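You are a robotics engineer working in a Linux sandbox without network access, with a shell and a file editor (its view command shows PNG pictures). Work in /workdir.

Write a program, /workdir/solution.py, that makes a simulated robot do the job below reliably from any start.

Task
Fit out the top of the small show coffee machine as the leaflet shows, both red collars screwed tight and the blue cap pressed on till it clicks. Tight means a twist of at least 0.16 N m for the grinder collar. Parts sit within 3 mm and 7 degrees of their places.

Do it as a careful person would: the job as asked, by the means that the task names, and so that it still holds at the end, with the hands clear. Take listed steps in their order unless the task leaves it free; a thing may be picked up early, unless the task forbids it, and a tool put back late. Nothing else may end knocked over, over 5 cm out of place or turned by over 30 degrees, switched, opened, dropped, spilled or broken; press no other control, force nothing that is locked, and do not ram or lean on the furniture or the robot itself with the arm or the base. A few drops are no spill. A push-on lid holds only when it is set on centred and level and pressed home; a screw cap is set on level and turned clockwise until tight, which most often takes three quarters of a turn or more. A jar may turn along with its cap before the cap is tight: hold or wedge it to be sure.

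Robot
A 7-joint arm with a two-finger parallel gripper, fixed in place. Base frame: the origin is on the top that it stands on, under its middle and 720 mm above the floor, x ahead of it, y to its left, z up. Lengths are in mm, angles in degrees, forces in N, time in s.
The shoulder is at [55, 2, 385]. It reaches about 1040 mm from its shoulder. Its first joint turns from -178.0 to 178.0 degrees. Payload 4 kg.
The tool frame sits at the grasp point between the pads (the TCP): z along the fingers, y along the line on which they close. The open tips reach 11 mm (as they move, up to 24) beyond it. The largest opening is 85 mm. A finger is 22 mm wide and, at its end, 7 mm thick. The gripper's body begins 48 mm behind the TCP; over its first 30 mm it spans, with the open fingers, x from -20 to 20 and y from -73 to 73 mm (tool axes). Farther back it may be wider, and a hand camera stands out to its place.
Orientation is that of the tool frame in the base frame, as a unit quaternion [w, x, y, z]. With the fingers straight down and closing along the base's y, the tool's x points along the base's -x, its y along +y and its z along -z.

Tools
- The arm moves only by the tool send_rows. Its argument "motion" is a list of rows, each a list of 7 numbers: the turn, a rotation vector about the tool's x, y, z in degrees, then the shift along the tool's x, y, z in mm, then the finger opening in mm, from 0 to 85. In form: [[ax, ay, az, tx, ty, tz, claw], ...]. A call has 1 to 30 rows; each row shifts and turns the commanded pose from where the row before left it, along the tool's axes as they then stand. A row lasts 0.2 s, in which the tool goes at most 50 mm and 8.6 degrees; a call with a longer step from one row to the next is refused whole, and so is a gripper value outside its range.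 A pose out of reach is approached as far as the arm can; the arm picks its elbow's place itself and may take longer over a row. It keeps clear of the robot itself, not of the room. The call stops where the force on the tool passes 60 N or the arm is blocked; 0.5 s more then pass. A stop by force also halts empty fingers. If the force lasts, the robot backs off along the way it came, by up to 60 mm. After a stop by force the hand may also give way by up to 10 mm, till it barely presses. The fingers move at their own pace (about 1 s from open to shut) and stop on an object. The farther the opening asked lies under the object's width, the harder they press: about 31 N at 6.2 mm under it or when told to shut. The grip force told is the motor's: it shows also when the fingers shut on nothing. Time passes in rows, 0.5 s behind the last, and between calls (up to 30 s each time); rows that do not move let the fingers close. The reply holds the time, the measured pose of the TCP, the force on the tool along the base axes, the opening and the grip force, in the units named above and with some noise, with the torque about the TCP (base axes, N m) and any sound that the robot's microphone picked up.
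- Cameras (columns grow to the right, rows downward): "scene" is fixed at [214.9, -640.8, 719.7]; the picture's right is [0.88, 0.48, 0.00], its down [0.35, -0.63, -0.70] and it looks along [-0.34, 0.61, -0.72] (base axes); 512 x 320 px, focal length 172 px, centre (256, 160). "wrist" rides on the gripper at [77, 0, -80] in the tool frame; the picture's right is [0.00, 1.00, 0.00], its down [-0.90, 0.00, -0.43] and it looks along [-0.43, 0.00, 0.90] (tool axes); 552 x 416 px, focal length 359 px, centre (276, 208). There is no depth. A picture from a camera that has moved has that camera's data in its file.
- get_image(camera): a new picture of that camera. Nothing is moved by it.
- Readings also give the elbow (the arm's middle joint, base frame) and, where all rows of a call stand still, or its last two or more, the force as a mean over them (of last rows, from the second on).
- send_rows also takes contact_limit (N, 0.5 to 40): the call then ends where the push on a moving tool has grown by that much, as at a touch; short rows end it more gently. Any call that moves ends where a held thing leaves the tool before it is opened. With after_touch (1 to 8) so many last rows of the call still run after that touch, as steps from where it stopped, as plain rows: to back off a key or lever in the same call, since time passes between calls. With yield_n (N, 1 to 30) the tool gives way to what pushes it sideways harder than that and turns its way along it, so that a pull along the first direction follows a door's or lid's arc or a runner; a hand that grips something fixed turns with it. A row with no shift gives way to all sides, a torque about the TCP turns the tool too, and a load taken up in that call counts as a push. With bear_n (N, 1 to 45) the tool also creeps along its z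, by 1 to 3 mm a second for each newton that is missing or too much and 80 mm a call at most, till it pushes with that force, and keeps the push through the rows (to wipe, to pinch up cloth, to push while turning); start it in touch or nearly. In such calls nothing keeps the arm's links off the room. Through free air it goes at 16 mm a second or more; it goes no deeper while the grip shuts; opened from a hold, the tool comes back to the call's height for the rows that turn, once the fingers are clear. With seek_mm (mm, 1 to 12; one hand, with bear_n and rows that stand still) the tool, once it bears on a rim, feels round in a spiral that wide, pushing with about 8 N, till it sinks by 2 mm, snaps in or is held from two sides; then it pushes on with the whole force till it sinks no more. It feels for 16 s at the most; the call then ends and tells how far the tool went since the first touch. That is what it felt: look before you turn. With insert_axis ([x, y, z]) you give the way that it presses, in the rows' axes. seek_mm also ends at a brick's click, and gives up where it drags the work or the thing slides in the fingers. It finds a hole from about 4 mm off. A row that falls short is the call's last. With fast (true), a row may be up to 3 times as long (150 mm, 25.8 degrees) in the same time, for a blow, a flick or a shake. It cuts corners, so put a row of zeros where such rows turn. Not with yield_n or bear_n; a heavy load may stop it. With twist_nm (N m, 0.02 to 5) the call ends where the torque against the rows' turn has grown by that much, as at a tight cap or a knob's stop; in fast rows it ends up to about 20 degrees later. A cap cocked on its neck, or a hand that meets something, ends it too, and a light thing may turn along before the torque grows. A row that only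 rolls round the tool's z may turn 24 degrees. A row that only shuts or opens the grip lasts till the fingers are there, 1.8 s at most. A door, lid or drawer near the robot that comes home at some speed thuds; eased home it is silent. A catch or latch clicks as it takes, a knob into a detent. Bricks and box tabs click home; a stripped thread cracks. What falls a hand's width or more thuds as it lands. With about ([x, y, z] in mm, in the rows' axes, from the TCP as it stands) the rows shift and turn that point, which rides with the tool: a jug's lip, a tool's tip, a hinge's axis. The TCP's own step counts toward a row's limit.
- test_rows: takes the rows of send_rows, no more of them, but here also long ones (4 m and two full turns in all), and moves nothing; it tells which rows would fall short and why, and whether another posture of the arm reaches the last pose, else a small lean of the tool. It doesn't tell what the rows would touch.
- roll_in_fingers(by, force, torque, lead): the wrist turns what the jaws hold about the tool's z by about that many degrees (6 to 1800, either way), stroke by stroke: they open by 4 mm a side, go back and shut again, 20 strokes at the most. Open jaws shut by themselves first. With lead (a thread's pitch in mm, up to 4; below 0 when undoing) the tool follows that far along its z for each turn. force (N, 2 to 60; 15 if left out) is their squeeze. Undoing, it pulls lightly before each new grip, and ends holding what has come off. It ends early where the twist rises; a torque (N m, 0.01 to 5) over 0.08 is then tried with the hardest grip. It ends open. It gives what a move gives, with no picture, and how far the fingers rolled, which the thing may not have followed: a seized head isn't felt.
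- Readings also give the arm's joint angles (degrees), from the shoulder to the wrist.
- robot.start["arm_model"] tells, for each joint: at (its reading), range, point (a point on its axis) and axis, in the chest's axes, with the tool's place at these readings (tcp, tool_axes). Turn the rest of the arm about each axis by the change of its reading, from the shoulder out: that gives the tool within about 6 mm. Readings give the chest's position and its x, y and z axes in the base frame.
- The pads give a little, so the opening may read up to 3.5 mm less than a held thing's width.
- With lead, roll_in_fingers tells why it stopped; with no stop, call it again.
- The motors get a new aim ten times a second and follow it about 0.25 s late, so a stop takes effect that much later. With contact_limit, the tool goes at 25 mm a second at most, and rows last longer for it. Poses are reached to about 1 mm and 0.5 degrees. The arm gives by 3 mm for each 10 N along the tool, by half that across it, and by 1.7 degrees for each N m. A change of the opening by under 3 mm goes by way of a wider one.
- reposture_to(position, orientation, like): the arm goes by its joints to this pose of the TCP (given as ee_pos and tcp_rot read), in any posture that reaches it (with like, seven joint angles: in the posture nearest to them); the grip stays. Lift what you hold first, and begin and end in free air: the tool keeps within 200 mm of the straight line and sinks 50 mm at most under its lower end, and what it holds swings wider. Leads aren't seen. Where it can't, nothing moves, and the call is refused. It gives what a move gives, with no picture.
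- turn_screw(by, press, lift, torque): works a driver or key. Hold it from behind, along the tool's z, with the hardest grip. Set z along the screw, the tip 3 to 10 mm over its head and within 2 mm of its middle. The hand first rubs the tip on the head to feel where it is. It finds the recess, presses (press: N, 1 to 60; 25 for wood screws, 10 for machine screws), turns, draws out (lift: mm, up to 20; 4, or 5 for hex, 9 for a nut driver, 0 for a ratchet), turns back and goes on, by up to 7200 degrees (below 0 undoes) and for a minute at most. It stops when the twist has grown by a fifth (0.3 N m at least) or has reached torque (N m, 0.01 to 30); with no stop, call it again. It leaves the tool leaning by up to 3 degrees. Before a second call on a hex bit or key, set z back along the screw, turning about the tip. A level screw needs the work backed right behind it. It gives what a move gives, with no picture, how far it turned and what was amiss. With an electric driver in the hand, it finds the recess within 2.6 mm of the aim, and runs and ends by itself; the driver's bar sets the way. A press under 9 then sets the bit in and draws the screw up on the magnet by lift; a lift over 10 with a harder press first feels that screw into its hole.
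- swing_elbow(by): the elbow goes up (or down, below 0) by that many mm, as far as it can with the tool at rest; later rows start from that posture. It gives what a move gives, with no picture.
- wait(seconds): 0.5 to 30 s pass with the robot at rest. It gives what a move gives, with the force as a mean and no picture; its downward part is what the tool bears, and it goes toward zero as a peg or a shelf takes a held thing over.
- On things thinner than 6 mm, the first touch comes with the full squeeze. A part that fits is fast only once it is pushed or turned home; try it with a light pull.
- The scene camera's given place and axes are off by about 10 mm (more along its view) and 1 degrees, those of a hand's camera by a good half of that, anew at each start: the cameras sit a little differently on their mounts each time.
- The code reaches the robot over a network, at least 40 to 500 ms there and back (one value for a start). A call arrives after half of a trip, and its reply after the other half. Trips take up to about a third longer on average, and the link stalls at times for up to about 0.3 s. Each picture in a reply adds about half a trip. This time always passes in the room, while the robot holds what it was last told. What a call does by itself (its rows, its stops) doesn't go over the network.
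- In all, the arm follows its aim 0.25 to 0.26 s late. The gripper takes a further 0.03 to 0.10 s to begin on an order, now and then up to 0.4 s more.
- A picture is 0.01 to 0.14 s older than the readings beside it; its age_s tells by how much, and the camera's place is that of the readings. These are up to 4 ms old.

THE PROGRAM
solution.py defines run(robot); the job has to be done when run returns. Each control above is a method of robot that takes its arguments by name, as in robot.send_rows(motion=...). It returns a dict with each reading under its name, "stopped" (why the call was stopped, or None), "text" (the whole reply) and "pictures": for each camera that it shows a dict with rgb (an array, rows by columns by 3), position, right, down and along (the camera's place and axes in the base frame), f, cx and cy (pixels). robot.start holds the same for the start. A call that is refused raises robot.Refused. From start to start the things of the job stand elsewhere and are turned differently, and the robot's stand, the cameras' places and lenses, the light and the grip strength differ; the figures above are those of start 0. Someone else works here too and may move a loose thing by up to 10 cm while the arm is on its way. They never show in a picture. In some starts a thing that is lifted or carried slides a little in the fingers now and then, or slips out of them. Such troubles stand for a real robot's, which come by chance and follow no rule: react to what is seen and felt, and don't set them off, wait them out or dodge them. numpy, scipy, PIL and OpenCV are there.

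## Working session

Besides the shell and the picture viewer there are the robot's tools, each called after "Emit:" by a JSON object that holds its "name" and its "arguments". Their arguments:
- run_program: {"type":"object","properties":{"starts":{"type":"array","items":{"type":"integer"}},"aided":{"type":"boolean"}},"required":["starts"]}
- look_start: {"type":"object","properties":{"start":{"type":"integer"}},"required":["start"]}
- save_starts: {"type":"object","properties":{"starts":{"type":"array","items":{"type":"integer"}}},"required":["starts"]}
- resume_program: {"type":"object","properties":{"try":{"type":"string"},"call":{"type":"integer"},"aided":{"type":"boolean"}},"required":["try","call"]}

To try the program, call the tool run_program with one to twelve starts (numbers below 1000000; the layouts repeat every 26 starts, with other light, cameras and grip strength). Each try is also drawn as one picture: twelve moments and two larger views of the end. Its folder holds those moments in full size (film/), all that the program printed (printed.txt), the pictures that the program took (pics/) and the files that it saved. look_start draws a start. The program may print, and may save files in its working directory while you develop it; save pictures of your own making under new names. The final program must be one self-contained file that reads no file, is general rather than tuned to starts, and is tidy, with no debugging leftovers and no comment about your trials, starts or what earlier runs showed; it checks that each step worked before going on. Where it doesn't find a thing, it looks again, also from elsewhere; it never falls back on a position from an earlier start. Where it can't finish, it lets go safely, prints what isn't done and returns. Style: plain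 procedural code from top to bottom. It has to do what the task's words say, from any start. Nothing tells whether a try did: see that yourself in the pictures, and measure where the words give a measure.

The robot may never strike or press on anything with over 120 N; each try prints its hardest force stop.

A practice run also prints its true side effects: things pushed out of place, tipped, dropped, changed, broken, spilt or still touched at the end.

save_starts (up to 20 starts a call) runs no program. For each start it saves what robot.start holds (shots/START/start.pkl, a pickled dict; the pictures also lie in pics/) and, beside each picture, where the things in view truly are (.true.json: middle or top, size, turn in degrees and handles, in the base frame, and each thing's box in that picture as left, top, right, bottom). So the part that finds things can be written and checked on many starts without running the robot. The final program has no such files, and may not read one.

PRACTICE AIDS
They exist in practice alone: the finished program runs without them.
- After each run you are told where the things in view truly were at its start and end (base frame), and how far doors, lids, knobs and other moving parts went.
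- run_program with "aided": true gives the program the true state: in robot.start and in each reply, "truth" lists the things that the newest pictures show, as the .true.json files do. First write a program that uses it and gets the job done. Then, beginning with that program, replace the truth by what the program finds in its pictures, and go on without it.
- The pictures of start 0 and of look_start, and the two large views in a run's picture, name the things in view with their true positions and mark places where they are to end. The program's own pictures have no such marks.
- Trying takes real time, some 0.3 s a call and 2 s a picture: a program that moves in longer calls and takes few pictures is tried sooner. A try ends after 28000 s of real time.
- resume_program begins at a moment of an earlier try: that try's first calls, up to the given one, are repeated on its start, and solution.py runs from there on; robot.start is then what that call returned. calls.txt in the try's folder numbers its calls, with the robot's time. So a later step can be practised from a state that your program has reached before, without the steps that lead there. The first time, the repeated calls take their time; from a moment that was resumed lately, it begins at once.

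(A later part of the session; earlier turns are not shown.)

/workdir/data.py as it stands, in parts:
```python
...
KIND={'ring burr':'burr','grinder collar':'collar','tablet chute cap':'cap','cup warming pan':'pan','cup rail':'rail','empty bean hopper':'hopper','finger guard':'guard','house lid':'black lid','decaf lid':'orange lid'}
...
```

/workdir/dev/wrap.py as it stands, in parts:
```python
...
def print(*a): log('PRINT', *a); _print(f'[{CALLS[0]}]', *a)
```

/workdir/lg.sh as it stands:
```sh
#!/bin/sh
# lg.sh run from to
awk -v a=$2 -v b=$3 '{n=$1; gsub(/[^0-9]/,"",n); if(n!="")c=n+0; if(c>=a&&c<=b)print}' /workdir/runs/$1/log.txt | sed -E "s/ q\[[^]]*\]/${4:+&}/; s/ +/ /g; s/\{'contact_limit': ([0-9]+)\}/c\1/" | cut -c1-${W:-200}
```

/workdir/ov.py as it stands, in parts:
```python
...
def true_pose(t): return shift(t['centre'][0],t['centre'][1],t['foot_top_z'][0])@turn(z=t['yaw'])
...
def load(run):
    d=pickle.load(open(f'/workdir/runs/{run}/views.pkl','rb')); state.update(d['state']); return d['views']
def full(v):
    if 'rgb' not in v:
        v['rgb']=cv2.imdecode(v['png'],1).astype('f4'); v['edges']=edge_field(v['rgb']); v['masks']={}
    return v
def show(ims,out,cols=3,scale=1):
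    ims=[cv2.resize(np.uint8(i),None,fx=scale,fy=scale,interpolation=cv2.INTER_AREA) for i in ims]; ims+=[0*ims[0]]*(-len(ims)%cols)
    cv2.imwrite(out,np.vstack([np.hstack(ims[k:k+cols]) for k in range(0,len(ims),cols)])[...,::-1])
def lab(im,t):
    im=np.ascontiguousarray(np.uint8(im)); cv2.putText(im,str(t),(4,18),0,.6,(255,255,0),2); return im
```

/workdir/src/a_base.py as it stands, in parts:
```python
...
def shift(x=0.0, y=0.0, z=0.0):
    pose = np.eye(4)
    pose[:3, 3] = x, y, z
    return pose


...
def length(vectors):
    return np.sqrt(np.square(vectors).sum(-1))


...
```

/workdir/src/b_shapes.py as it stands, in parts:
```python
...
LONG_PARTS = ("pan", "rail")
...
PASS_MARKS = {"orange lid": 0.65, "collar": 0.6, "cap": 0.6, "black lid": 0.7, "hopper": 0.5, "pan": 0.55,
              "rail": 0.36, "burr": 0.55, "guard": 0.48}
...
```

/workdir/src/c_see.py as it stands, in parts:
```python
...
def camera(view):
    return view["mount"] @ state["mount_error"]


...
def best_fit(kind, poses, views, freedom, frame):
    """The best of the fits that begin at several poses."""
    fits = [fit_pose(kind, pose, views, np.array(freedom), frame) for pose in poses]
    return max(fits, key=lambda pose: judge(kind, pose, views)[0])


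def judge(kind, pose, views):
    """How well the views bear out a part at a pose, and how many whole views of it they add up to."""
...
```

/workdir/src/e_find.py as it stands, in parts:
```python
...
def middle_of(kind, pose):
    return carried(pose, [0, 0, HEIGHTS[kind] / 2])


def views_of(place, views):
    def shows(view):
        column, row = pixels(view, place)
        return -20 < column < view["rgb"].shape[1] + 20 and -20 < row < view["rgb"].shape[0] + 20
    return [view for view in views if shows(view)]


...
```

Emit:
{"name": "run_program", "arguments": {"starts": [37,38,40,41,42,43,44,45,46,47,49,50], "aided": true}}

```text
start 37: the program ran to its end; ended at 980 s after 452 calls; force stops 0; side effects: none; picture: runs/020_start37/film.png
truly, at the start (base frame, mm): cup warming pan middle [477.0, -259.0, 10.0], turned 81.0 degrees; cup rail middle [487.0, 385.0, 29.0], turned 92.0 degrees; ring burr middle [512.0, 88.0, 12.0], turned -133.0 degrees; empty bean hopper middle [256.0, -303.0, 43.0], turned 176.0 degrees; finger guard middle [320.0, -170.0, 28.0], turned -74.0 degrees; house lid middle [426.0, -461.0, 15.0], turned -87.0 degrees; ring burr middle [547.0, 297.0, 12.0], turned 16.0 degrees; finger guard middle [384.0, 524.0, 28.0], turned 78.0 degrees; decaf lid middle [187.0, 533.0, 15.0], turned -169.0 degrees; tablet chute cap middle [296.0, -430.0, 10.0], turned 21.0 degrees; grinder collar middle [371.0, -324.0, 16.0], turned 91.0 degrees; grinder collar middle [266.0, 349.0, 16.0], turned -90.0 degrees
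truly, at the end (base frame, mm): cup warming pan middle [409.0, 49.0, 300.0], turned -90.0 degrees; cup rail middle [361.0, 50.0, 319.0], turned 90.0 degrees; empty bean hopper middle [238.0, -22.0, 357.0], turned -114.0 degrees; finger guard middle [238.0, -22.0, 360.0], turned 56.0 degrees; house lid middle [426.0, -461.0, 15.0], turned -87.0 degrees; empty bean hopper middle [237.0, 123.0, 357.0], turned 67.0 degrees; finger guard middle [238.0, 122.0, 360.0], turned -72.0 degrees; tablet chute cap middle [317.0, 50.0, 300.0], turned 102.0 degrees; grinder collar middle [237.0, -22.0, 312.0], turned 102.0 degrees; grinder collar middle [237.0, 122.0, 312.0], turned -110.0 degrees; leaflet middle [8.0, -431.0, 133.0], turned 107.0 degrees
[304] decaf hopper: the hopper is no longer where it was
[404] house lid: the black lid is no longer where it was
[417] house lid: the black lid is no longer where it was
[433] house lid: the black lid is no longer where it was
[449] house lid: the black lid is no longer where it was

start 38: the program ran to its end; ended at 1062 s after 432 calls; force stops 0; side effects: none; picture: runs/020_start38/film.png
truly, at the start (base frame, mm): cup warming pan middle [460.0, -221.0, 10.0], turned 95.0 degrees; cup rail middle [468.0, 531.0, 29.0], turned -81.0 degrees; empty bean hopper middle [231.0, -293.0, 43.0], turned 87.0 degrees; finger guard middle [474.0, -450.0, 28.0], turned -57.0 degrees; house lid middle [250.0, -481.0, 15.0], turned -161.0 degrees; ring burr middle [291.0, 478.0, 12.0], turned 20.0 degrees; empty bean hopper middle [244.0, 348.0, 43.0], turned -68.0 degrees; finger guard middle [308.0, 650.0, 28.0], turned 176.0 degrees; decaf lid middle [102.0, 521.0, 15.0], turned -70.0 degrees; grinder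 collar middle [171.0, -104.0, 16.0], turned 64.0 degrees; grinder collar middle [380.0, 389.0, 16.0], turned -116.0 degrees
truly, at the end (base frame, mm): cup warming pan middle [409.0, 100.0, 300.0], turned -90.0 degrees; cup rail middle [361.0, 100.0, 319.0], turned -90.0 degrees; empty bean hopper middle [237.0, 27.0, 357.0], turned 175.0 degrees; finger guard middle [237.0, 27.0, 360.0], turned -8.0 degrees; house lid middle [237.0, 28.0, 408.0], turned -71.0 degrees; empty bean hopper middle [237.0, 173.0, 357.0], turned -78.0 degrees; decaf lid middle [237.0, 172.0, 408.0], turned -110.0 degrees; tablet chute cap middle [317.0, 100.0, 300.0], turned -63.0 degrees; grinder collar middle [237.0, 28.0, 312.0], turned 135.0 degrees; grinder collar middle [237.0, 172.0, 312.0], turned -117.0 degrees

start 40: the program ran to its end; ended at 985 s after 437 calls; force stops 0; side effects: none; picture: runs/020_start40/film.png
truly, at the start (base frame, mm): cup warming pan middle [489.0, -246.0, 10.0], turned 93.0 degrees; cup rail middle [436.0, 462.0, 29.0], turned -92.0 degrees; empty bean hopper middle [257.0, -205.0, 43.0], turned 77.0 degrees; finger guard middle [466.0, -419.0, 28.0], turned -98.0 degrees; house lid middle [296.0, -438.0, 15.0], turned 73.0 degrees; ring burr middle [308.0, 346.0, 12.0], turned -61.0 degrees; finger guard middle [357.0, 512.0, 28.0], turned 145.0 degrees; decaf lid middle [223.0, 526.0, 15.0], turned -111.0 degrees; tablet chute cap middle [393.0, -160.0, 10.0], turned -100.0 degrees; grinder collar middle [384.0, -300.0, 16.0], turned 108.0 degrees
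truly, at the end (base frame, mm): cup warming pan middle [409.0, 49.0, 300.0], turned -90.0 degrees; cup rail middle [361.0, 50.0, 319.0], turned -90.0 degrees; empty bean hopper middle [237.0, -22.0, 357.0], turned 151.0 degrees; finger guard middle [237.0, -23.0, 360.0], turned 62.0 degrees; house lid middle [237.0, -22.0, 408.0], turned 133.0 degrees; empty bean hopper middle [237.0, 123.0, 357.0], turned 137.0 degrees; decaf lid middle [237.0, 122.0, 408.0], turned -151.0 degrees; tablet chute cap middle [317.0, 50.0, 300.0], turned -30.0 degrees; grinder collar middle [237.0, -22.0, 312.0], turned 150.0 degrees

start 41: the program ran to its end; ended at 923 s after 429 calls; force stops 0; side effects: none; picture: runs/020_start41/film.png
truly, at the start (base frame, mm): cup warming pan middle [487.0, -243.0, 10.0], turned 97.0 degrees; cup rail middle [475.0, 430.0, 29.0], turned -107.0 degrees; ring burr middle [360.0, -200.0, 12.0], turned -72.0 degrees; empty bean hopper middle [246.0, -220.0, 43.0], turned -172.0 degrees; finger guard middle [391.0, -340.0, 28.0], turned 6.0 degrees; house lid middle [248.0, -492.0, 15.0], turned -83.0 degrees; ring burr middle [309.0, 296.0, 12.0], turned 117.0 degrees; empty bean hopper middle [163.0, 288.0, 43.0], turned -32.0 degrees; tablet chute cap middle [425.0, -511.0, 10.0], turned 46.0 degrees; grinder collar middle [303.0, -363.0, 16.0], turned -99.0 degrees; grinder collar middle [288.0, 448.0, 16.0], turned 73.0 degrees
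truly, at the end (base frame, mm): cup warming pan middle [410.0, 50.0, 300.0], turned -90.0 degrees; cup rail middle [361.0, 50.0, 319.0], turned -90.0 degrees; empty bean hopper middle [238.0, -22.0, 357.0], turned -101.0 degrees; finger guard middle [238.0, -22.0, 360.0], turned 166.0 degrees; house lid middle [237.0, -22.0, 408.0], turned -13.0 degrees; empty bean hopper middle [237.0, 122.0, 357.0], turned -61.0 degrees; decaf lid middle [237.0, 123.0, 408.0], turned 138.0 degrees; tablet chute cap middle [317.0, 50.0, 300.0], turned 114.0 degrees; grinder collar middle [237.0, -22.0, 312.0], turned -58.0 degrees; grinder collar middle [237.0, 122.0, 312.0], turned 43.0 degrees

start 42: the program ran to its end; ended at 1514 s after 792 calls; force stops 0; side effects: none; picture: runs/020_start42/film.png
truly, at the start (base frame, mm): cup warming pan middle [490.0, -296.0, 10.0], turned 87.0 degrees; cup rail middle [473.0, 432.0, 29.0], turned 104.0 degrees; ring burr middle [469.0, -118.0, 12.0], turned 146.0 degrees; empty bean hopper middle [275.0, -254.0, 43.0], turned -6.0 degrees; finger guard middle [390.0, -237.0, 28.0], turned 173.0 degrees; house lid middle [272.0, -428.0, 15.0], turned 93.0 degrees; empty bean hopper middle [160.0, 281.0, 43.0], turned 112.0 degrees; finger guard middle [276.0, 367.0, 28.0], turned 78.0 degrees; tablet chute cap middle [209.0, -120.0, 10.0], turned 37.0 degrees; grinder collar middle [422.0, -470.0, 16.0], turned 30.0 degrees; grinder collar middle [351.0, 448.0, 16.0], turned 106.0 degrees
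truly, at the end (base frame, mm): cup warming pan middle [411.0, 49.0, 300.0], turned -90.0 degrees; cup rail middle [361.0, 50.0, 319.0], turned 90.0 degrees; empty bean hopper middle [237.0, -22.0, 357.0], turned -103.0 degrees; finger guard middle [449.0, -186.0, 18.0], turned 113.0 degrees; house lid middle [272.0, -428.0, 15.0], turned 93.0 degrees; empty bean hopper middle [237.0, 121.0, 357.0], turned 85.0 degrees; finger guard middle [237.0, -23.0, 360.0], turned 18.0 degrees; tablet chute cap middle [317.0, 50.0, 300.0], turned 154.0 degrees; grinder collar middle [237.0, -22.0, 312.0], turned 79.0 degrees; grinder collar middle [237.0, 122.0, 312.0], turned 86.0 degrees
[294] house hopper: the hopper slipped out of the fingers
[386] house hopper: the hopper did not go into its seat
[401] set down hopper [ 260. -250.]
[415] house hopper: the hopper slipped out of the fingers
[496] house guard: the guard slipped out of the fingers
[637] decaf guard: no loose guard was found
[691] decaf guard: no loose guard was found
[740] decaf guard: no loose guard was found
[789] decaf guard: no loose guard was found

start 43: the program ran to its end; ended at 928 s after 426 calls; force stops 0; side effects: none; picture: runs/020_start43/film.png
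truly, at the start (base frame, mm): cup warming pan middle [484.0, -280.0, 10.0], turned 86.0 degrees; cup rail middle [469.0, 543.0, 29.0], turned 97.0 degrees; ring burr middle [372.0, -139.0, 12.0], turned 80.0 degrees; empty bean hopper middle [266.0, -249.0, 43.0], turned -4.0 degrees; finger guard middle [358.0, -513.0, 28.0], turned -160.0 degrees; house lid middle [299.0, -398.0, 15.0], turned 0.0 degrees; ring burr middle [396.0, 329.0, 12.0], turned 59.0 degrees; empty bean hopper middle [153.0, 291.0, 43.0], turned 78.0 degrees; finger guard middle [268.0, 486.0, 28.0], turned 44.0 degrees; decaf lid middle [259.0, 619.0, 15.0], turned 87.0 degrees; tablet chute cap middle [516.0, -437.0, 10.0], turned 165.0 degrees; grinder collar middle [384.0, -239.0, 16.0], turned 163.0 degrees; grinder collar middle [486.0, 255.0, 16.0], turned 46.0 degrees
truly, at the end (base frame, mm): cup warming pan middle [409.0, 50.0, 300.0], turned -90.0 degrees; cup rail middle [361.0, 50.0, 319.0], turned 90.0 degrees; empty bean hopper middle [238.0, -22.0, 357.0], turned 54.0 degrees; finger guard middle [238.0, -22.0, 360.0], turned -99.0 degrees; house lid middle [238.0, -22.0, 408.0], turned -30.0 degrees; empty bean hopper middle [238.0, 122.0, 357.0], turned 48.0 degrees; finger guard middle [238.0, 122.0, 360.0], turned 14.0 degrees; decaf lid middle [238.0, 123.0, 408.0], turned 67.0 degrees; tablet chute cap middle [317.0, 50.0, 300.0], turned -135.0 degrees; grinder collar middle [237.0, -22.0, 312.0], turned 164.0 degrees

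start 44: the program ran to its end; ended at 1009 s after 478 calls; force stops 0; side effects: none; picture: runs/020_start44/film.png
truly, at the start (base frame, mm): cup warming pan middle [429.0, -365.0, 10.0], turned 65.0 degrees; ring burr middle [221.0, -449.0, 12.0], turned 166.0 degrees; empty bean hopper middle [251.0, -288.0, 43.0], turned -125.0 degrees; finger guard middle [218.0, -577.0, 28.0], turned -140.0 degrees; house lid middle [332.0, -579.0, 15.0], turned -174.0 degrees; decaf lid middle [125.0, 383.0, 15.0], turned 93.0 degrees; tablet chute cap middle [481.0, -623.0, 10.0], turned 175.0 degrees; grinder collar middle [297.0, -430.0, 16.0], turned 99.0 degrees
truly, at the end (base frame, mm): cup warming pan middle [411.0, -51.0, 300.0], turned 90.0 degrees; cup rail middle [361.0, -50.0, 319.0], turned -90.0 degrees; empty bean hopper middle [237.0, -123.0, 357.0], turned -97.0 degrees; finger guard middle [237.0, -122.0, 360.0], turned -150.0 degrees; house lid middle [237.0, -122.0, 408.0], turned -13.0 degrees; empty bean hopper middle [237.0, 22.0, 357.0], turned 123.0 degrees; decaf lid middle [237.0, 22.0, 408.0], turned 23.0 degrees; tablet chute cap middle [317.0, -50.0, 300.0], turned -135.0 degrees; grinder collar middle [237.0, -122.0, 312.0], turned 129.0 degrees; grinder collar middle [237.0, 22.0, 312.0], turned -112.0 degrees
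[169] decaf collar: the collar is no longer where it was

start 45: the program ran to its end; ended at 1096 s after 469 calls; force stops 0; side effects: none; picture: runs/020_start45/film.png
truly, at the start (base frame, mm): cup warming pan middle [489.0, -217.0, 10.0], turned 89.0 degrees; cup rail middle [495.0, 409.0, 29.0], turned -90.0 degrees; ring burr middle [523.0, -428.0, 12.0], turned 119.0 degrees; empty bean hopper middle [338.0, -221.0, 43.0], turned -14.0 degrees; finger guard middle [339.0, -518.0, 28.0], turned -114.0 degrees; house lid middle [255.0, -400.0, 15.0], turned 90.0 degrees; ring burr middle [418.0, 311.0, 12.0], turned 146.0 degrees; empty bean hopper middle [235.0, 333.0, 43.0], turned 176.0 degrees; finger guard middle [437.0, 585.0, 28.0], turned -22.0 degrees; decaf lid middle [147.0, 529.0, 15.0], turned -134.0 degrees; tablet chute cap middle [491.0, -507.0, 10.0], turned -173.0 degrees; grinder collar middle [431.0, -407.0, 16.0], turned 163.0 degrees; grinder collar middle [367.0, 395.0, 16.0], turned 152.0 degrees
truly, at the end (base frame, mm): cup warming pan middle [409.0, 50.0, 300.0], turned -90.0 degrees; cup rail middle [361.0, 50.0, 319.0], turned -90.0 degrees; empty bean hopper middle [236.0, -22.0, 357.0], turned 36.0 degrees; finger guard middle [236.0, -22.0, 360.0], turned -39.0 degrees; house lid middle [237.0, -22.0, 408.0], turned 153.0 degrees; empty bean hopper middle [237.0, 123.0, 357.0], turned 146.0 degrees; decaf lid middle [237.0, 123.0, 408.0], turned -174.0 degrees; tablet chute cap middle [317.0, 50.0, 300.0], turned -103.0 degrees; grinder collar middle [237.0, -22.0, 312.0], turned -161.0 degrees; grinder collar middle [237.0, 122.0, 312.0], turned 131.0 degrees
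[114] house collar: the collar is no longer where it was
[273] cup rail: the rail slipped out of the fingers

start 46: the program ran to its end; ended at 877 s after 412 calls; force stops 0; side effects: top collar house on the floor; picture: runs/020_start46/film.png
truly, at the start (base frame, mm): cup warming pan middle [499.0, -296.0, 10.0], turned 91.0 degrees; ring burr middle [262.0, -181.0, 12.0], turned 125.0 degrees; empty bean hopper middle [251.0, -308.0, 43.0], turned -89.0 degrees; finger guard middle [353.0, -187.0, 28.0], turned 160.0 degrees; house lid middle [291.0, -509.0, 15.0], turned 146.0 degrees; empty bean hopper middle [213.0, 359.0, 43.0], turned -68.0 degrees; finger guard middle [351.0, 413.0, 28.0], turned -112.0 degrees; decaf lid middle [140.0, 556.0, 15.0], turned 39.0 degrees; tablet chute cap middle [432.0, -492.0, 10.0], turned 51.0 degrees; grinder collar middle [458.0, -132.0, 16.0], turned 80.0 degrees; grinder collar middle [453.0, 372.0, 16.0], turned 92.0 degrees
truly, at the end (base frame, mm): cup warming pan middle [499.0, -296.0, 10.0], turned 91.0 degrees; cup rail middle [212.0, 232.0, 29.0], turned -1.0 degrees; ring burr middle [237.0, -22.0, 302.0], turned -179.0 degrees; empty bean hopper middle [251.0, -308.0, 43.0], turned -89.0 degrees; finger guard middle [353.0, -187.0, 28.0], turned 160.0 degrees; house lid middle [291.0, -509.0, 15.0], turned 146.0 degrees; ring burr middle [237.0, 121.0, 302.0], turned 2.0 degrees; empty bean hopper middle [213.0, 359.0, 43.0], turned -68.0 degrees; finger guard middle [351.0, 413.0, 28.0], turned -112.0 degrees; decaf lid middle [140.0, 556.0, 15.0], turned 39.0 degrees; tablet chute cap middle [432.0, -492.0, 10.0], turned 51.0 degrees; grinder collar middle [1259.0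, -337.0, -691.0], turned 137.0 degrees; grinder collar middle [237.0, -22.0, 312.0], turned 42.0 degrees
[109] house collar: the collar slipped out of the fingers
[251] decaf collar: no loose collar was found
[300] decaf collar: no loose collar was found
[361] decaf collar: no loose collar was found
[410] decaf collar: no loose collar was found

start 47: the program ran to its end; ended at 462 s after 246 calls; force stops 0; side effects: none; picture: runs/020_start47/film.png
truly, at the start (base frame, mm): cup warming pan middle [496.0, -271.0, 10.0], turned 93.0 degrees; cup rail middle [485.0, 410.0, 29.0], turned -100.0 degrees; ring burr middle [66.0, 308.0, 12.0], turned 83.0 degrees; empty bean hopper middle [355.0, 288.0, 43.0], turned 67.0 degrees; finger guard middle [279.0, 469.0, 28.0], turned -171.0 degrees; decaf lid middle [104.0, 469.0, 15.0], turned 160.0 degrees; grinder collar middle [479.0, -468.0, 16.0], turned 98.0 degrees; grinder collar middle [399.0, 424.0, 16.0], turned -167.0 degrees
truly, at the end (base frame, mm): cup warming pan middle [496.0, -271.0, 10.0], turned 93.0 degrees; cup rail middle [485.0, 410.0, 29.0], turned -100.0 degrees; ring burr middle [237.0, -22.0, 302.0], turned -135.0 degrees; ring burr middle [199.0, 291.0, 12.0], turned 65.0 degrees; empty bean hopper middle [355.0, 288.0, 43.0], turned 67.0 degrees; finger guard middle [279.0, 469.0, 28.0], turned -171.0 degrees; decaf lid middle [104.0, 469.0, 15.0], turned 160.0 degrees; grinder collar middle [479.0, -468.0, 16.0], turned 98.0 degrees; grinder collar middle [399.0, 424.0, 16.0], turned -167.0 degrees; coffee bag middle [-68.0, 450.0, 108.0], turned 82.0 degrees; coffee bag middle [-38.0, 609.0, 108.0], turned 73.0 degrees
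[98] decaf burr: the burr is no longer where it was
[145] decaf burr: the burr does not sit in its place
[152] decaf burr: the burr is no longer where it was
[236] decaf burr: the burr did not go into its seat
[245] set down burr [200. 290.]

start 49: the program ran to its end; ended at 1015 s after 453 calls; force stops 0; side effects: none; picture: runs/020_start49/film.png
truly, at the start (base frame, mm): cup warming pan middle [492.0, -257.0, 10.0], turned -105.0 degrees; cup rail middle [350.0, 230.0, 29.0], turned 6.0 degrees; ring burr middle [487.0, -489.0, 12.0], turned -58.0 degrees; ring burr middle [337.0, 585.0, 12.0], turned 139.0 degrees; empty bean hopper middle [144.0, 362.0, 43.0], turned -82.0 degrees; finger guard middle [388.0, 408.0, 28.0], turned 98.0 degrees; decaf lid middle [116.0, 536.0, 15.0], turned -153.0 degrees; tablet chute cap middle [280.0, -535.0, 10.0], turned -108.0 degrees; grinder collar middle [458.0, 502.0, 16.0], turned 174.0 degrees
truly, at the end (base frame, mm): cup warming pan middle [410.0, 50.0, 300.0], turned 90.0 degrees; cup rail middle [361.0, 51.0, 319.0], turned 90.0 degrees; empty bean hopper middle [238.0, -22.0, 357.0], turned 148.0 degrees; finger guard middle [238.0, -22.0, 360.0], turned -166.0 degrees; house lid middle [237.0, -21.0, 408.0], turned 153.0 degrees; empty bean hopper middle [237.0, 122.0, 357.0], turned -115.0 degrees; decaf lid middle [237.0, 121.0, 408.0], turned 156.0 degrees; tablet chute cap middle [317.0, 50.0, 300.0], turned -18.0 degrees; grinder collar middle [237.0, -22.0, 312.0], turned 78.0 degrees; grinder collar middle [237.0, 122.0, 312.0], turned 164.0 degrees

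start 50: the program ran to its end; ended at 1671 s after 748 calls; force stops 0; side effects: none; picture: runs/020_start50/film.png
truly, at the start (base frame, mm): cup warming pan middle [472.0, -109.0, 10.0], turned 84.0 degrees; cup rail middle [461.0, 407.0, 29.0], turned -127.0 degrees; ring burr middle [450.0, -285.0, 12.0], turned 14.0 degrees; empty bean hopper middle [296.0, -136.0, 43.0], turned 88.0 degrees; finger guard middle [347.0, -25.0, 28.0], turned -28.0 degrees; house lid middle [252.0, -437.0, 15.0], turned 65.0 degrees; ring burr middle [333.0, 465.0, 12.0], turned 178.0 degrees; empty bean hopper middle [86.0, 290.0, 43.0], turned -46.0 degrees; finger guard middle [208.0, 390.0, 28.0], turned -94.0 degrees; decaf lid middle [178.0, 525.0, 15.0], turned -160.0 degrees; tablet chute cap middle [373.0, -278.0, 10.0], turned -91.0 degrees; grinder collar middle [250.0, -305.0, 16.0], turned 59.0 degrees; grinder collar middle [370.0, 592.0, 16.0], turned -175.0 degrees
truly, at the end (base frame, mm): cup warming pan middle [410.0, 149.0, 300.0], turned -90.0 degrees; cup rail middle [361.0, 151.0, 319.0], turned -90.0 degrees; empty bean hopper middle [238.0, 78.0, 357.0], turned 139.0 degrees; house lid middle [252.0, -437.0, 15.0], turned 65.0 degrees; decaf lid middle [178.0, 525.0, 15.0], turned -160.0 degrees; grinder collar middle [237.0, 222.0, 312.0], turned -174.0 degrees; coffee bag middle [-68.0, 550.0, 108.0], turned 82.0 degrees
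[291] cup rail: the rail slipped out of the fingers
[438] house guard: the guard is no longer where it was
[476] house guard: the arm was stopped on its way (stopped in row 8: the arm was blocked (arm near the robot's body); the commanded pose is now the measured one)
[600] decaf guard: no loose guard was found
[648] decaf guard: no loose guard was found
[695] decaf guard: no loose guard was found
[743] decaf guard: no loose guard was found
```

```bash
cd /workdir && W=170 ./lg.sh 020_start37 296 306; echo; W=170 ./lg.sh 020_start37 394 406; echo; W=170 ./lg.sh 020_start46 92 112
```

```text
 .296 705s fit/put_on/pick/look_at/travel/reposture repo0 p[218.5 193.5 376. ] F[0. 0.3 0.5] tz-0.01 w85.1 
 .297 707s fit/put_on/pick/look_at/travel send8 p[ 92.4 270.6 338.6] F[-0.3 -0.1 0.5] tz-0.02 w85.1 
 .298 709s fit/put_on/pick/look_at/travel/reposture repo0 p[ 91.5 267. 338.2] F[0. 0.1 0.9] tz0.0 w85.1 
[299 709s] place hopper [ 94.9 299.4 43. ] [('empty bean hopper', [95.0, 300.0, 43.0], 0, 99.0)]
[299 709s] plan hopper ([0.0, 0.0, -1.0], 22, array([40. , 32.7]))
 .300 711s fit/put_on/pick/go_to/travel send6 p[ 66.6 281.1 252.3] F[-0.5 0.9 0.6] tz0.0 w21.5 
 .301 714s fit/put_on/pick/go_to/travel send6 p[ 39.1 289.1 181.6] F[-0.4 -0.8 -0.2] tz-0.05 w21.5 
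[302 714s] place hopper [ 94.8 300.3 43. ] [('empty bean hopper', [95.0, 300.0, 43.0], 0, 99.0)]
 .303 717s fit/put_on/pick/move send6 c8 p[ 38.8 290. 126.8] F[-0.4 -0.1 -0.8] tz0.02 w21.5 
[304 717s] PRINT decaf hopper: the hopper is no longer where it was
 .305 719s _run_module_as_main/_run_code/move send5 c10 p[ 38.9 290.7 166.7] F[ 0.4 -0.3 0.7] tz0.0 w21.5 
 .306 722s fit/put_on/find/look_round/look_at/travel send7 p[ 61. 279.7 272.5] F[ 0. 0.8 -0.2] tz-0.01 w85.0 

 .394 882s fit/put_on/pick/look_at/travel send9 p[364.8 74.4 408.8] F[ 0.9 -0.6 -0.3] tz-0.01 w85.3 
 .395 884s fit/put_on/pick/look_at/travel/reposture repo0 p[364.6 73.7 408.7] F[ 0.2 0.1 -0.1] tz-0.01 w85.3 
 .396 886s fit/put_on/pick/look_at/travel send9 p[451.6 -55.6 360.9] F[-0.5 -0.6 0.3] tz0.01 w85.3 
 .397 889s fit/put_on/pick/look_at/travel send9 p[ 474.9 -236.8 330.5] F[ 0.1 -0.4 -0.1] tz0.0 w85.3 
 .398 890s fit/put_on/pick/look_at/travel/reposture repo0 p[ 473.8 -236.9 329.5] F[0.4 0.6 1.2] tz-0.03 w85.3 
 .399 893s fit/put_on/pick/look_at/travel send9 p[ 405.1 -436.5 308.4] F[-0.2 0.1 1.7] tz-0.01 w85.3 
[400 893s] place black lid [ 425.5 -462. 15. ] [('house lid', [426.0, -461.0, 15.0], 0, -87.0)]
[400 893s] plan black lid ([0.38, 0.14, -0.91], 42, array([40. , 17.6]))
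 .401 896s fit/put_on/pick/go_to/travel send11 p[ 395.6 -454.6 199. ] F[ 0. -0.3 -0.5] tz0.0 w42.4 
 .402 898s fit/put_on/pick/go_to/travel send10 p[ 385.5 -476.1 125.4] F[-0.5 -0.3 -0.2] tz0.0 w42.4 
 .403 900s fit/put_on/pick/go_to/travel/reposture repo0 p[ 383.7 -477.4 124.1] F[-0.1 -0.1 1.4] tz0.04 w42.4 
[404 900s] PRINT house lid: the black lid is no longer where it was
 .405 902s _run_module_as_main/_run_code/move send5 c10 p[ 368.4 -482.7 160.2] F[0.6 1.3 0.6] tz0.0 w42.4 
 .406 905s fit/put_on/find/look_round/look_at/travel send8 p[ 385.3 -457.6 209.1] F[ 0.4 -0.3 -0.3] tz-0.02 w85.2 

 .92 169s fit/put_on/release/move send4 p[242. 125.8 352.9] F[ 0.5 -0.6 -0.3] tz0.01 w54.4 
 .93 171s fit/put_on/release/rise/move send6 p[242. 126.1 402.4] F[-0.2 0.4 0. ] tz0.04 w54.4 
[94 171s] SITS burr True (array([0.9, 0.6, 0.8]), array([-0. , 0.1, -0. ])) [(array([ 0.5, -0.3, -0. ]), 0)]
 .95 174s fit/put_on/pick/look_at/travel send10 p[387.8 33.3 362.4] F[ 0.7 -0.7 -0.9] tz0.01 w85.2 
 .96 177s fit/put_on/pick/look_at/travel send10 p[ 473.8 -143.8 309.9] F[-0.3 -0.1 -0.4] tz-0.04 w85.2 
[97 177s] place collar [ 458. -132.8 16. ] [('grinder collar', [458.0, -132.0, 16.0], 0, 80.0)]
[97 177s] plan collar ([-0.05, 0.27, -0.96], 76, array([19.3, 17.6]))
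 .98 180s fit/put_on/pick/go_to/travel send10 p[ 468.8 -189. 336.3] F[-0.8 -0.3 -0.5] tz0.01 w76.4 
 .99 182s fit/put_on/pick/go_to/travel/reposture repo0 p[ 468.9 -190.1 333.5] F[ 1. 0.3 -0.3] tz-0.03 w76.4 
 .100 185s fit/put_on/pick/go_to/travel send10 p[ 464. -159.9 117.5] F[-0.2 -0.2 0.4] tz0.02 w76.4 
[101 185s] place collar [ 457.7 -132.8 16. ] [('grinder collar', [458.0, -132.0, 16.0], 0, 80.0)]
 .102 188s fit/put_on/pick/move send6 c8 p[ 459.6 -145.3 62.9] F[-1.1 -0.2 1.1] tz-0.01 w76.4 
[103 188s] place collar [ 457.7 -132.7 16. ] [('grinder collar', [458.0, -132.0, 16.0], 0, 80.0)]
 .104 189s fit/put_on/pick/move send1 c8 p[ 460.1 -143.8 58. ] F[-0.6 0.5 -0.5] tz0.03 w76.4 
 .105 192s fit/put_on/pick/move send8 c8 p[ 459.2 -136.5 30.6] F[0.5 0.2 0.1] tz0.01 w76.4 
[106 192s] place collar [ 457.7 -132.6 16. ] [('grinder collar', [458.0, -132.0, 16.0], 0, 80.0)]
 .107 194s fit/put_on/pick/set_fingers send1 p[ 459.3 -136.8 31.1] F[ 0.6 0.8 -0.5] tz0.01 w57.9 
 .108 196s fit/put_on/pick/move send9 p[ 460.9 -159.5 117.5] F[ 0.2 0.3 -0.5] tz0.0 w57.9 
 .109 200s fit/put_on/seat/bring_over/go_to/travel send8 p[ 468.9 -203.3 336.6] F[ 0.3 0.2 -0.2] tz-0.01 w0.0 thud, thud stopped in row 8: the held thing left the tool; t
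[109 196s] !! ['stopped in row 8: the held thing left the tool; the commanded pose is now the measured one']
[109 200s] PRINT house collar: the collar slipped out of the fingers
 .110 202s _run_module_as_main/_run_code/move send4 c10 p[ 468.7 -209.1 375.6] F[ 0. 0.8 -0.1] tz0.01 w0.0 
 .111 204s fit/put_on/find/look_round/look_at/travel send8 p[ 459.2 -187.7 364.4] F[-0.3 -0.1 0.7] tz-0.01 w85.3 
 .112 207s fit/put_on/find/look_round/look_at/travel send8 p[ 457.5 -174. 374.8] F[-0.5 0.3 -0.9] tz0.02 w85.3 
```

```bash
cd /workdir && W=150 ./lg.sh 020_start47 84 100; echo;  W=150 ./lg.sh 020_start47 100 246 | grep -v "^ \." | cut -c1-260
```

```text
 .84 184s fit/put_on/release/set_fingers send1 p[242.4 -23.1 328.9] F[-0.3 0.5 0.7] tz0.03 w54.2 
 .85 185s fit/put_on/release/move send4 p[248. -22.9 353.4] F[-0.3 0.4 -0.4] tz-0.02 w54.2 
 .86 187s fit/put_on/release/rise/move send6 p[249.3 -23.3 403.2] F[ 0.4 -0.5 0.4] tz0.0 w54.2 
[87 187s] SITS burr True (array([1.1, 0.2, 0.8]), array([-0. , -0.5, 0. ])) [(array([ 0.1, 0. , -0. ]), 0)]
 .88 190s fit/put_on/pick/look_at/travel send9 p[272.3 105.1 360.3] F[-1. -0.1 0. ] tz0.01 w85.0 
 .89 193s fit/put_on/pick/look_at/travel send9 p[203.6 247.1 325.8] F[-0.6 -0.1 0.5] tz-0.01 w85.0 
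 .90 196s fit/put_on/pick/look_at/travel/reposture repo0 p[204.7 246.3 327.4] F[-0.3 0.3 -0.2] tz0.0 w85.0 
 .91 198s fit/put_on/pick/look_at/travel send8 p[ 64.5 326.3 308.9] F[ 1.1 0.6 -0.1] tz-0.02 w85.0 
 .92 201s fit/put_on/pick/look_at/travel/reposture repo0 p[ 66.7 326.9 307.6] F[0.4 0.2 0. ] tz0.0 w85.0 
[93 201s] place burr [ 66. 307.7 12. ] [('ring burr', [66.0, 308.0, 12.0], 0, 83.0)]
[93 201s] plan burr ([0.0, -0.0, -1.0], 58, array([40., 35.]))
 .94 204s fit/put_on/pick/go_to/travel send8 p[ 67.8 309.3 120.4] F[ 1.1 0.8 -0.1] tz0.0 w58.1 
 .95 206s fit/put_on/pick/go_to/travel/reposture repo0 p[ 65.9 307.9 121.4] F[ 0.5 0.3 -0.1] tz0.04 w58.1 
[96 206s] place burr [ 65.8 307.7 12. ] [('ring burr', [66.0, 308.0, 12.0], 0, 83.0)]
 .97 210s fit/put_on/pick/move send6 c8 p[ 64.6 307.2 66.3] F[ 0. -0.2 -0.5] tz-0.05 w58.1 
[98 210s] PRINT decaf burr: the burr is no longer where it was
 .99 213s _run_module_as_main/_run_code/move send5 c10 p[ 65. 308.2 104.9] F[0.9 0.7 0.5] tz0.02 w58.1 
 .100 216s fit/put_on/find/look_round/look_at/travel send6 p[ 76.2 320.3 237.7] F[-0.2 0.1 0.7] tz-0.01 w85.4 

[109 231s] place burr [ 49.8 224.5 12. ] [('ring burr', [50.0, 224.0, 12.0], 0, 85.0)]
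[109 231s] plan burr ([0.0, -0.14, -0.99], 58, array([40. , 19.8]))
[112 236s] place burr [ 49.7 224.2 12. ] [('ring burr', [50.0, 224.0, 12.0], 0, 85.0)]
[114 240s] place burr [ 49.6 224.2 12. ] [('ring burr', [50.0, 224.0, 12.0], 0, 85.0)]
[117 244s] place burr [ 49.5 224.2 12. ] [('ring burr', [50.0, 224.0, 12.0], 0, 85.0)]
[122 255s] hold burr w 39.4 change [-3.8 -3.3 -3.2] tilt [0.3] err [-7.1 -5.5 -1.5] true tilt 40
[126 260s] hold burr w 39.4 change [-4. -3.3 -9. ] tilt [0.4] err [-11.2 -8.7 -10.4] true tilt 40
[131 268s] hold burr w 39.4 change [ 0.4 0.3 -7.6] tilt [0.3] err [-10.3 -8.8 -15.4] true tilt 36
[145 293s] SITS burr False (array([ 0.1, -0.1, 6. ]), array([ 0.6, 0.1, -0. ])) []
[145 293s] PRINT decaf burr: the burr does not sit in its place
[150 303s] place burr [239.7 123.7 308. ] [('ring burr', [265.0, 142.0, 310.0], 32, 44.0)]
[150 303s] plan burr ([-0.11, -0.08, -0.99], 58, array([ 7.4, 35. ]))
[152 306s] PRINT decaf burr: the burr is no longer where it was
[166 336s] place burr [268.8 144.5 302. ] [('ring burr', [265.0, 142.0, 310.0], 32, 44.0)]
[166 336s] plan burr ([0.0, -0.0, -1.0], 58, array([12.3, 35. ]))
[168 339s] place burr [268.6 144.9 302. ] [('ring burr', [265.0, 142.0, 310.0], 32, 44.0)]
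[170 342s] place burr [268.7 145. 302. ] [('ring burr', [265.0, 142.0, 310.0], 32, 44.0)]
[173 346s] place burr [268.7 145.1 302. ] [('ring burr', [265.0, 142.0, 310.0], 32, 44.0)]
[177 352s] hold burr w 39.0 change [ 0.2 0.2 -2.1] tilt [0.6] err [ 2.6 2.4 -10.3] true tilt 33
[182 360s] hold burr w 39.0 change [-0.6 -0.3 0.1] tilt [0.3] err [ 2.5 2.2 -10. ] true tilt 32
[187 367s] hold burr w 39.0 change [-0. 0. 0.4] tilt [0.3] err [ 2.5 2.2 -10.7] true tilt 32
[204 393s] hold burr w 39.0 change [-0.3 0. -0.6] tilt [0.5] err [ 2.3 2.3 -11.7] true tilt 31
[236 442s] hold burr w 39.0 change [-0.6 -0.6 -0.8] tilt [0.7] err [ 2.2 1.5 -11.3] true tilt 31
[236 442s] PRINT decaf burr: the burr did not go into its seat
[240 450s] hold burr w 39.0 change [0.2 0.4 0.7] tilt [0.5] err [ 1.1 3. -11. ] true tilt 30
[245 462s] PRINT set down burr [200. 290.]
[245 462s] cpu 26.229202246
```

```bash
cd /workdir && export OMP_NUM_THREADS=1 OPENBLAS_NUM_THREADS=1 && W=190 ./lg.sh 020_start47 110 132 q; cat > vw.py <<'EOF'
from ov import *
# vw.py out cols run:call,call ...
ims=[]
for a in sys.argv[3:]:
    r,c=a.split(':'); V=load(r); 
    for v in V:
        if v['call'] in eval('['+c+']') if '..' not in c else int(c.split('..')[0])<=v['call']<=int(c.split('..')[1]):
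            im=full(v)['rgb']; im=np.clip(im*min(3,200/np.percentile(im,95)),0,255); ims.append(lab(im,f"{r[4:]} {v['call']}"))
show(ims,sys.argv[1],int(sys.argv[2]),min(1,1500/552/int(sys.argv[2])))
EOF
python3 vw.py pics/a.png 4 020_start47:117,122,126,131 020_start37:302,304,400,404
```

```text
 .110 234s fit/put_on/pick/go_to/travel send6 p[ 48.8 253.7 253.9] F[0. 0.5 0.1] tz0.01 w58.0 q[ 94 7 2 132 0 41 -1] 
 .111 236s fit/put_on/pick/go_to/travel send6 p[ 48.6 238.2 120.6] F[-0.6 -0.1 0.6] tz0.01 w58.0 q[ 88 34 -6 137 9 18 -12] 
[112 236s] place burr [ 49.7 224.2 12. ] [('ring burr', [50.0, 224.0, 12.0], 0, 85.0)]
 .113 240s fit/put_on/pick/move send6 c8 p[ 51.3 229.1 69. ] F[ 0.1 0.9 -0.3] tz0.01 w58.0 q[ 90 44 -2 139 11 5 -12] 
[114 240s] place burr [ 49.6 224.2 12. ] [('ring burr', [50.0, 224.0, 12.0], 0, 85.0)]
 .115 241s fit/put_on/pick/move send1 c8 p[ 49.5 230.5 60.6] F[0.3 0.1 0.7] tz-0.02 w58.0 q[ 90 45 -2 139 11 3 -12] 
 .116 244s fit/put_on/pick/move send8 c8 p[ 48.8 228.4 34.5] F[ 0.6 -0.3 -0.1] tz-0.01 w58.0 q[ 93 51 0 139 10 -2 -13] 
[117 244s] place burr [ 49.5 224.2 12. ] [('ring burr', [50.0, 224.0, 12.0], 0, 85.0)]
 .118 246s fit/put_on/pick/set_fingers send1 p[ 48.8 228.4 34.6] F[ 0.2 -0.2 0.1] tz0.01 w39.4 q[ 93 51 0 139 10 -2 -13] 
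 .119 249s fit/put_on/pick/move send9 p[ 49.9 238. 122. ] F[ 0.2 0.4 -1.6] tz-0.05 w38.8 q[ 88 33 -5 137 9 18 -11] 
 .120 252s fit/put_on/seat/bring_over/go_to/travel send11 p[124.5 246.2 343.5] F[ 0.6 0.9 -1.1] tz0.0 w38.8 q[ 69 1 -6 118 0 66 1] 
 .121 255s fit/put_on/seat/bring_over/go_to/travel send10 p[239. 124.4 385.3] F[ 0.3 0.4 -1.2] tz0.01 w38.8 q[ 49 -5 13 116 1 77 3] 
[122 255s] hold burr w 39.4 change [-3.8 -3.3 -3.2] tilt [0.3] err [-7.1 -5.5 -1.5] true tilt 40
 .123 258s fit/put_on/seat/lower/move send4 c6 p[244. 128.8 354.5] F[-0.1 0.4 0.5] tz-0.03 w38.8 q[ 48 -2 13 119 1 71 4] stopped in row 4: the force on the tool changed by as much as was ask
 .124 259s fit/put_on/seat/rise/move send1 p[244.7 128.4 358.8] F[-0.1 -0.2 -1.7] tz0.03 w38.8 q[ 48 -2 12 118 1 72 4] 
 .125 260s fit/put_on/seat/rise/move send3 p[244.1 128.7 378.3] F[ 0.6 -0.1 -0.9] tz0.0 w38.8 q[ 48 -3 12 116 1 76 3] 
[126 260s] hold burr w 39.4 change [-4. -3.3 -9. ] tilt [0.4] err [-11.2 -8.7 -10.4] true tilt 40
 .127 263s fit/put_on/seat/lower/move send3 c6 p[248.7 130.6 355.8] F[ 0.1 0.2 -1.4] tz-0.03 w38.8 q[ 48 -1 12 118 1 71 4] 
 .128 265s fit/put_on/seat/lower/move send16 c6 p[248.7 132.6 350.6] F[ 1.4 1.1 -1.2] tz0.0 w38.8 q[ 48 -1 12 119 1 70 3] stopped in row 8: the force on the tool changed by as much as was as
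 .129 266s fit/put_on/seat/rise/move send1 p[246.6 130.5 357.6] F[ 0.3 0.5 -1.1] tz0.0 w38.8 q[ 48 -2 12 118 1 71 3] 
 .130 268s fit/put_on/seat/rise/move send3 p[247.2 131.2 378. ] F[ 0.8 0.4 -1.4] tz-0.01 w38.8 q[ 48 -3 11 116 1 75 3] 
[131 268s] hold burr w 39.4 change [ 0.4 0.3 -7.6] tilt [0.3] err [-10.3 -8.8 -15.4] true tilt 36
 .132 270s fit/put_on/seat/lower/move send2 c6 p[250.3 131.9 365.4] F[ 0.6 -0.7 -0.9] tz-0.02 w38.8 q[ 47 -2 12 117 1 73 5] 
```

View /workdir/pics/a.png

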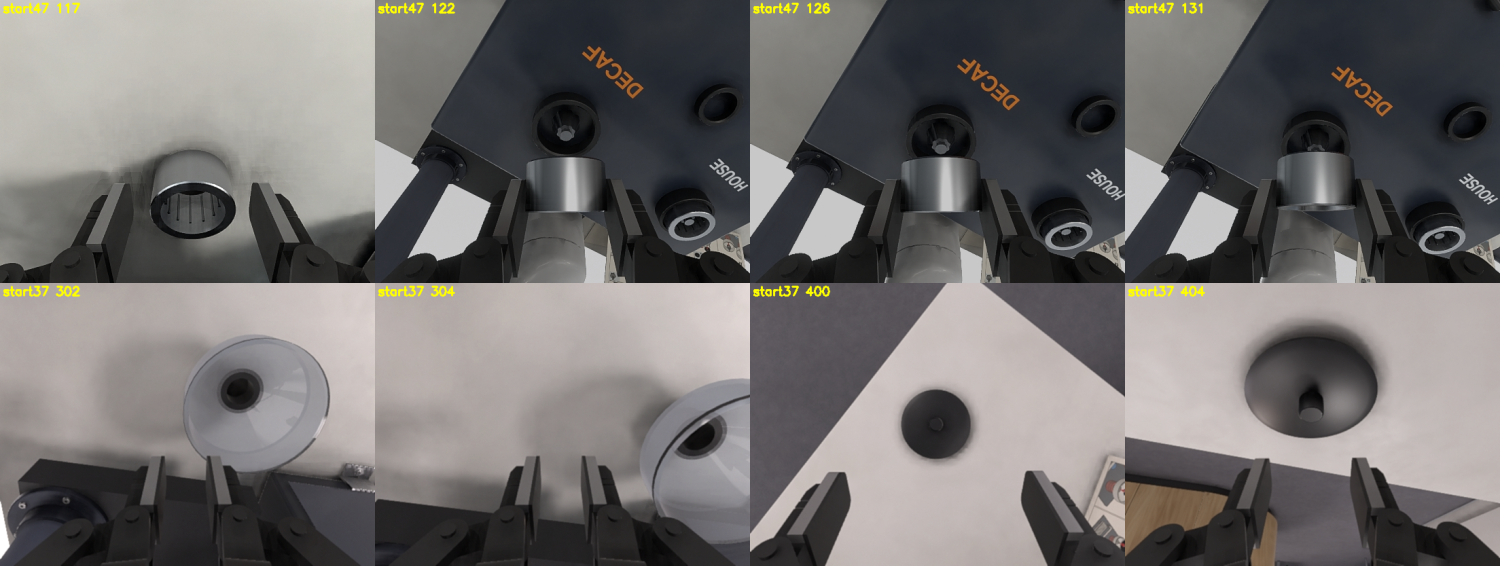

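```bash
cd /workdir && export OMP_NUM_THREADS=1 OPENBLAS_NUM_THREADS=1 && cat > t_chk.py <<'EOF'
from ov import *
# marks and colours of true parts in the pick views
from multiprocessing import Pool
def one(r):
    V=load(r); out=[]
    for v in V:
        if 'pick' not in v['who']: continue
        T=[t for t in v['truth'] or [] if t['name'] in KIND and not t['tilt']]
        if not T: continue
        e=camera(v); t=min(T,key=lambda t:length(np.cross(np.array(t['centre'])-v['tool'][:3,3],v['tool'][:3,2])) if v['who'][0]=='pick' else length(np.cross(np.array(t['centre'])-e[:3,3],e[:3,2])))
        k=KIND[t['name']]; P=true_pose(t); full(v)
        if P[2,3]>50 or not views_of(middle_of(k,P),[v]): continue
        P=best_fit(k,[P],[v],(3,3,0,0,0,2*(k in LONG_PARTS)),shift(*middle_of(k,P))); m,l,(R,G,B_)=judge(k,P,[v])
        if l>.15: out.append((k,v['who'][0]=='pick',m,l,R/G,B_/G,G,r,v['call']))
    return out
if __name__=='__main__':
    R=sum(Pool(2).map(one,[d[5:] for p in sys.argv[1:] for d in sorted(glob.glob(f'runs/{p}*'))]),[])
    for k in PASS_MARKS:
        for near in (0,1):
            L=[x for x in R if x[0]==k and x[1]==near]; a=np.array([x[2:7] for x in L])
            if len(a): print(k,'near' if near else 'far ',len(a),'min',a.min(0),'max',a.max(0),'p10',np.percentile(a[:,0],10).round(2),'need',round(.7*PASS_MARKS[k],2),min(L,key=lambda x:x[2])[-2:])
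EOF
python3 t_chk.py 020
```

```text
orange lid far  7 min [1.07 1.   1.83 0.38 0.43] max [1.1  1.   1.93 0.44 0.57] p10 1.08 need 0.45 ('020_start45', 446)
orange lid near 21 min [0.99 0.5  1.76 0.41 0.45] max [1.1  1.   1.94 0.47 0.69] p10 1.01 need 0.45 ('020_start40', 421)
collar far  24 min [0.94 1.   2.02 0.93 0.2 ] max [1.13 1.   2.81 0.99 0.35] p10 0.97 need 0.42 ('020_start38', 103)
collar near 70 min [0.84 0.31 2.02 0.93 0.17] max [0.98 1.   3.06 1.01 0.37] p10 0.88 need 0.42 ('020_start50', 151)
cap far  10 min [0.95 0.81 0.51 1.65 0.37] max [1.17 1.   0.58 1.74 0.63] p10 1.07 need 0.42 ('020_start42', 178)
cap near 30 min [0.95 0.51 0.48 1.61 0.26] max [1.16 1.   0.64 1.81 0.66] p10 1.02 need 0.42 ('020_start42', 187)
black lid far  12 min [1.04 0.87 0.95 1.02 0.2 ] max [1.11 1.   0.99 1.08 0.3 ] p10 1.07 need 0.49 ('020_start42', 429)
black lid near 27 min [0.93 0.32 0.96 1.02 0.19] max [1.1  1.   1.01 1.07 0.48] p10 0.97 need 0.49 ('020_start44', 431)
hopper far  22 min [0.78 1.   0.95 1.03 0.53] max [0.88 1.   0.97 1.05 0.83] p10 0.79 need 0.35 ('020_start44', 316)
hopper near 65 min [0.58 0.44 0.95 1.03 0.51] max [0.9  0.95 0.97 1.06 0.99] p10 0.78 need 0.35 ('020_start37', 304)
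pan far  10 min [0.65 1.   0.97 1.02 0.58] max [0.86 1.   0.99 1.04 0.72] p10 0.67 need 0.39 ('020_start50', 248)
pan near 30 min [0.86 0.28 0.97 1.02 0.43] max [1.02 0.89 1.   1.04 0.72] p10 0.92 need 0.39 ('020_start37', 218)
rail far  12 min [0.58 1.   0.97 1.   0.77] max [0.82 1.   1.   1.02 1.26] p10 0.63 need 0.25 ('020_start49', 251)
rail near 25 min [0.55 0.16 0.98 1.   0.68] max [0.94 0.75 1.   1.03 1.06] p10 0.67 need 0.25 ('020_start49', 260)
burr far  25 min [0.58 0.85 0.95 0.99 0.26] max [1.05 1.   1.   1.07 0.52] p10 0.74 need 0.39 ('020_start50', 85)
burr near 74 min [0.74 0.33 0.94 0.99 0.28] max [0.99 1.   1.01 1.07 0.71] p10 0.84 need 0.39 ('020_start37', 63)
guard far  21 min [0.64 1.   0.96 1.04 0.58] max [0.92 1.   0.98 1.06 0.84] p10 0.66 need 0.34 ('020_start50', 434)
guard near 62 min [0.67 0.25 0.95 1.01 0.42] max [0.94 1.   1.   1.07 0.85] p10 0.72 need 0.34 ('020_start41', 354)
```

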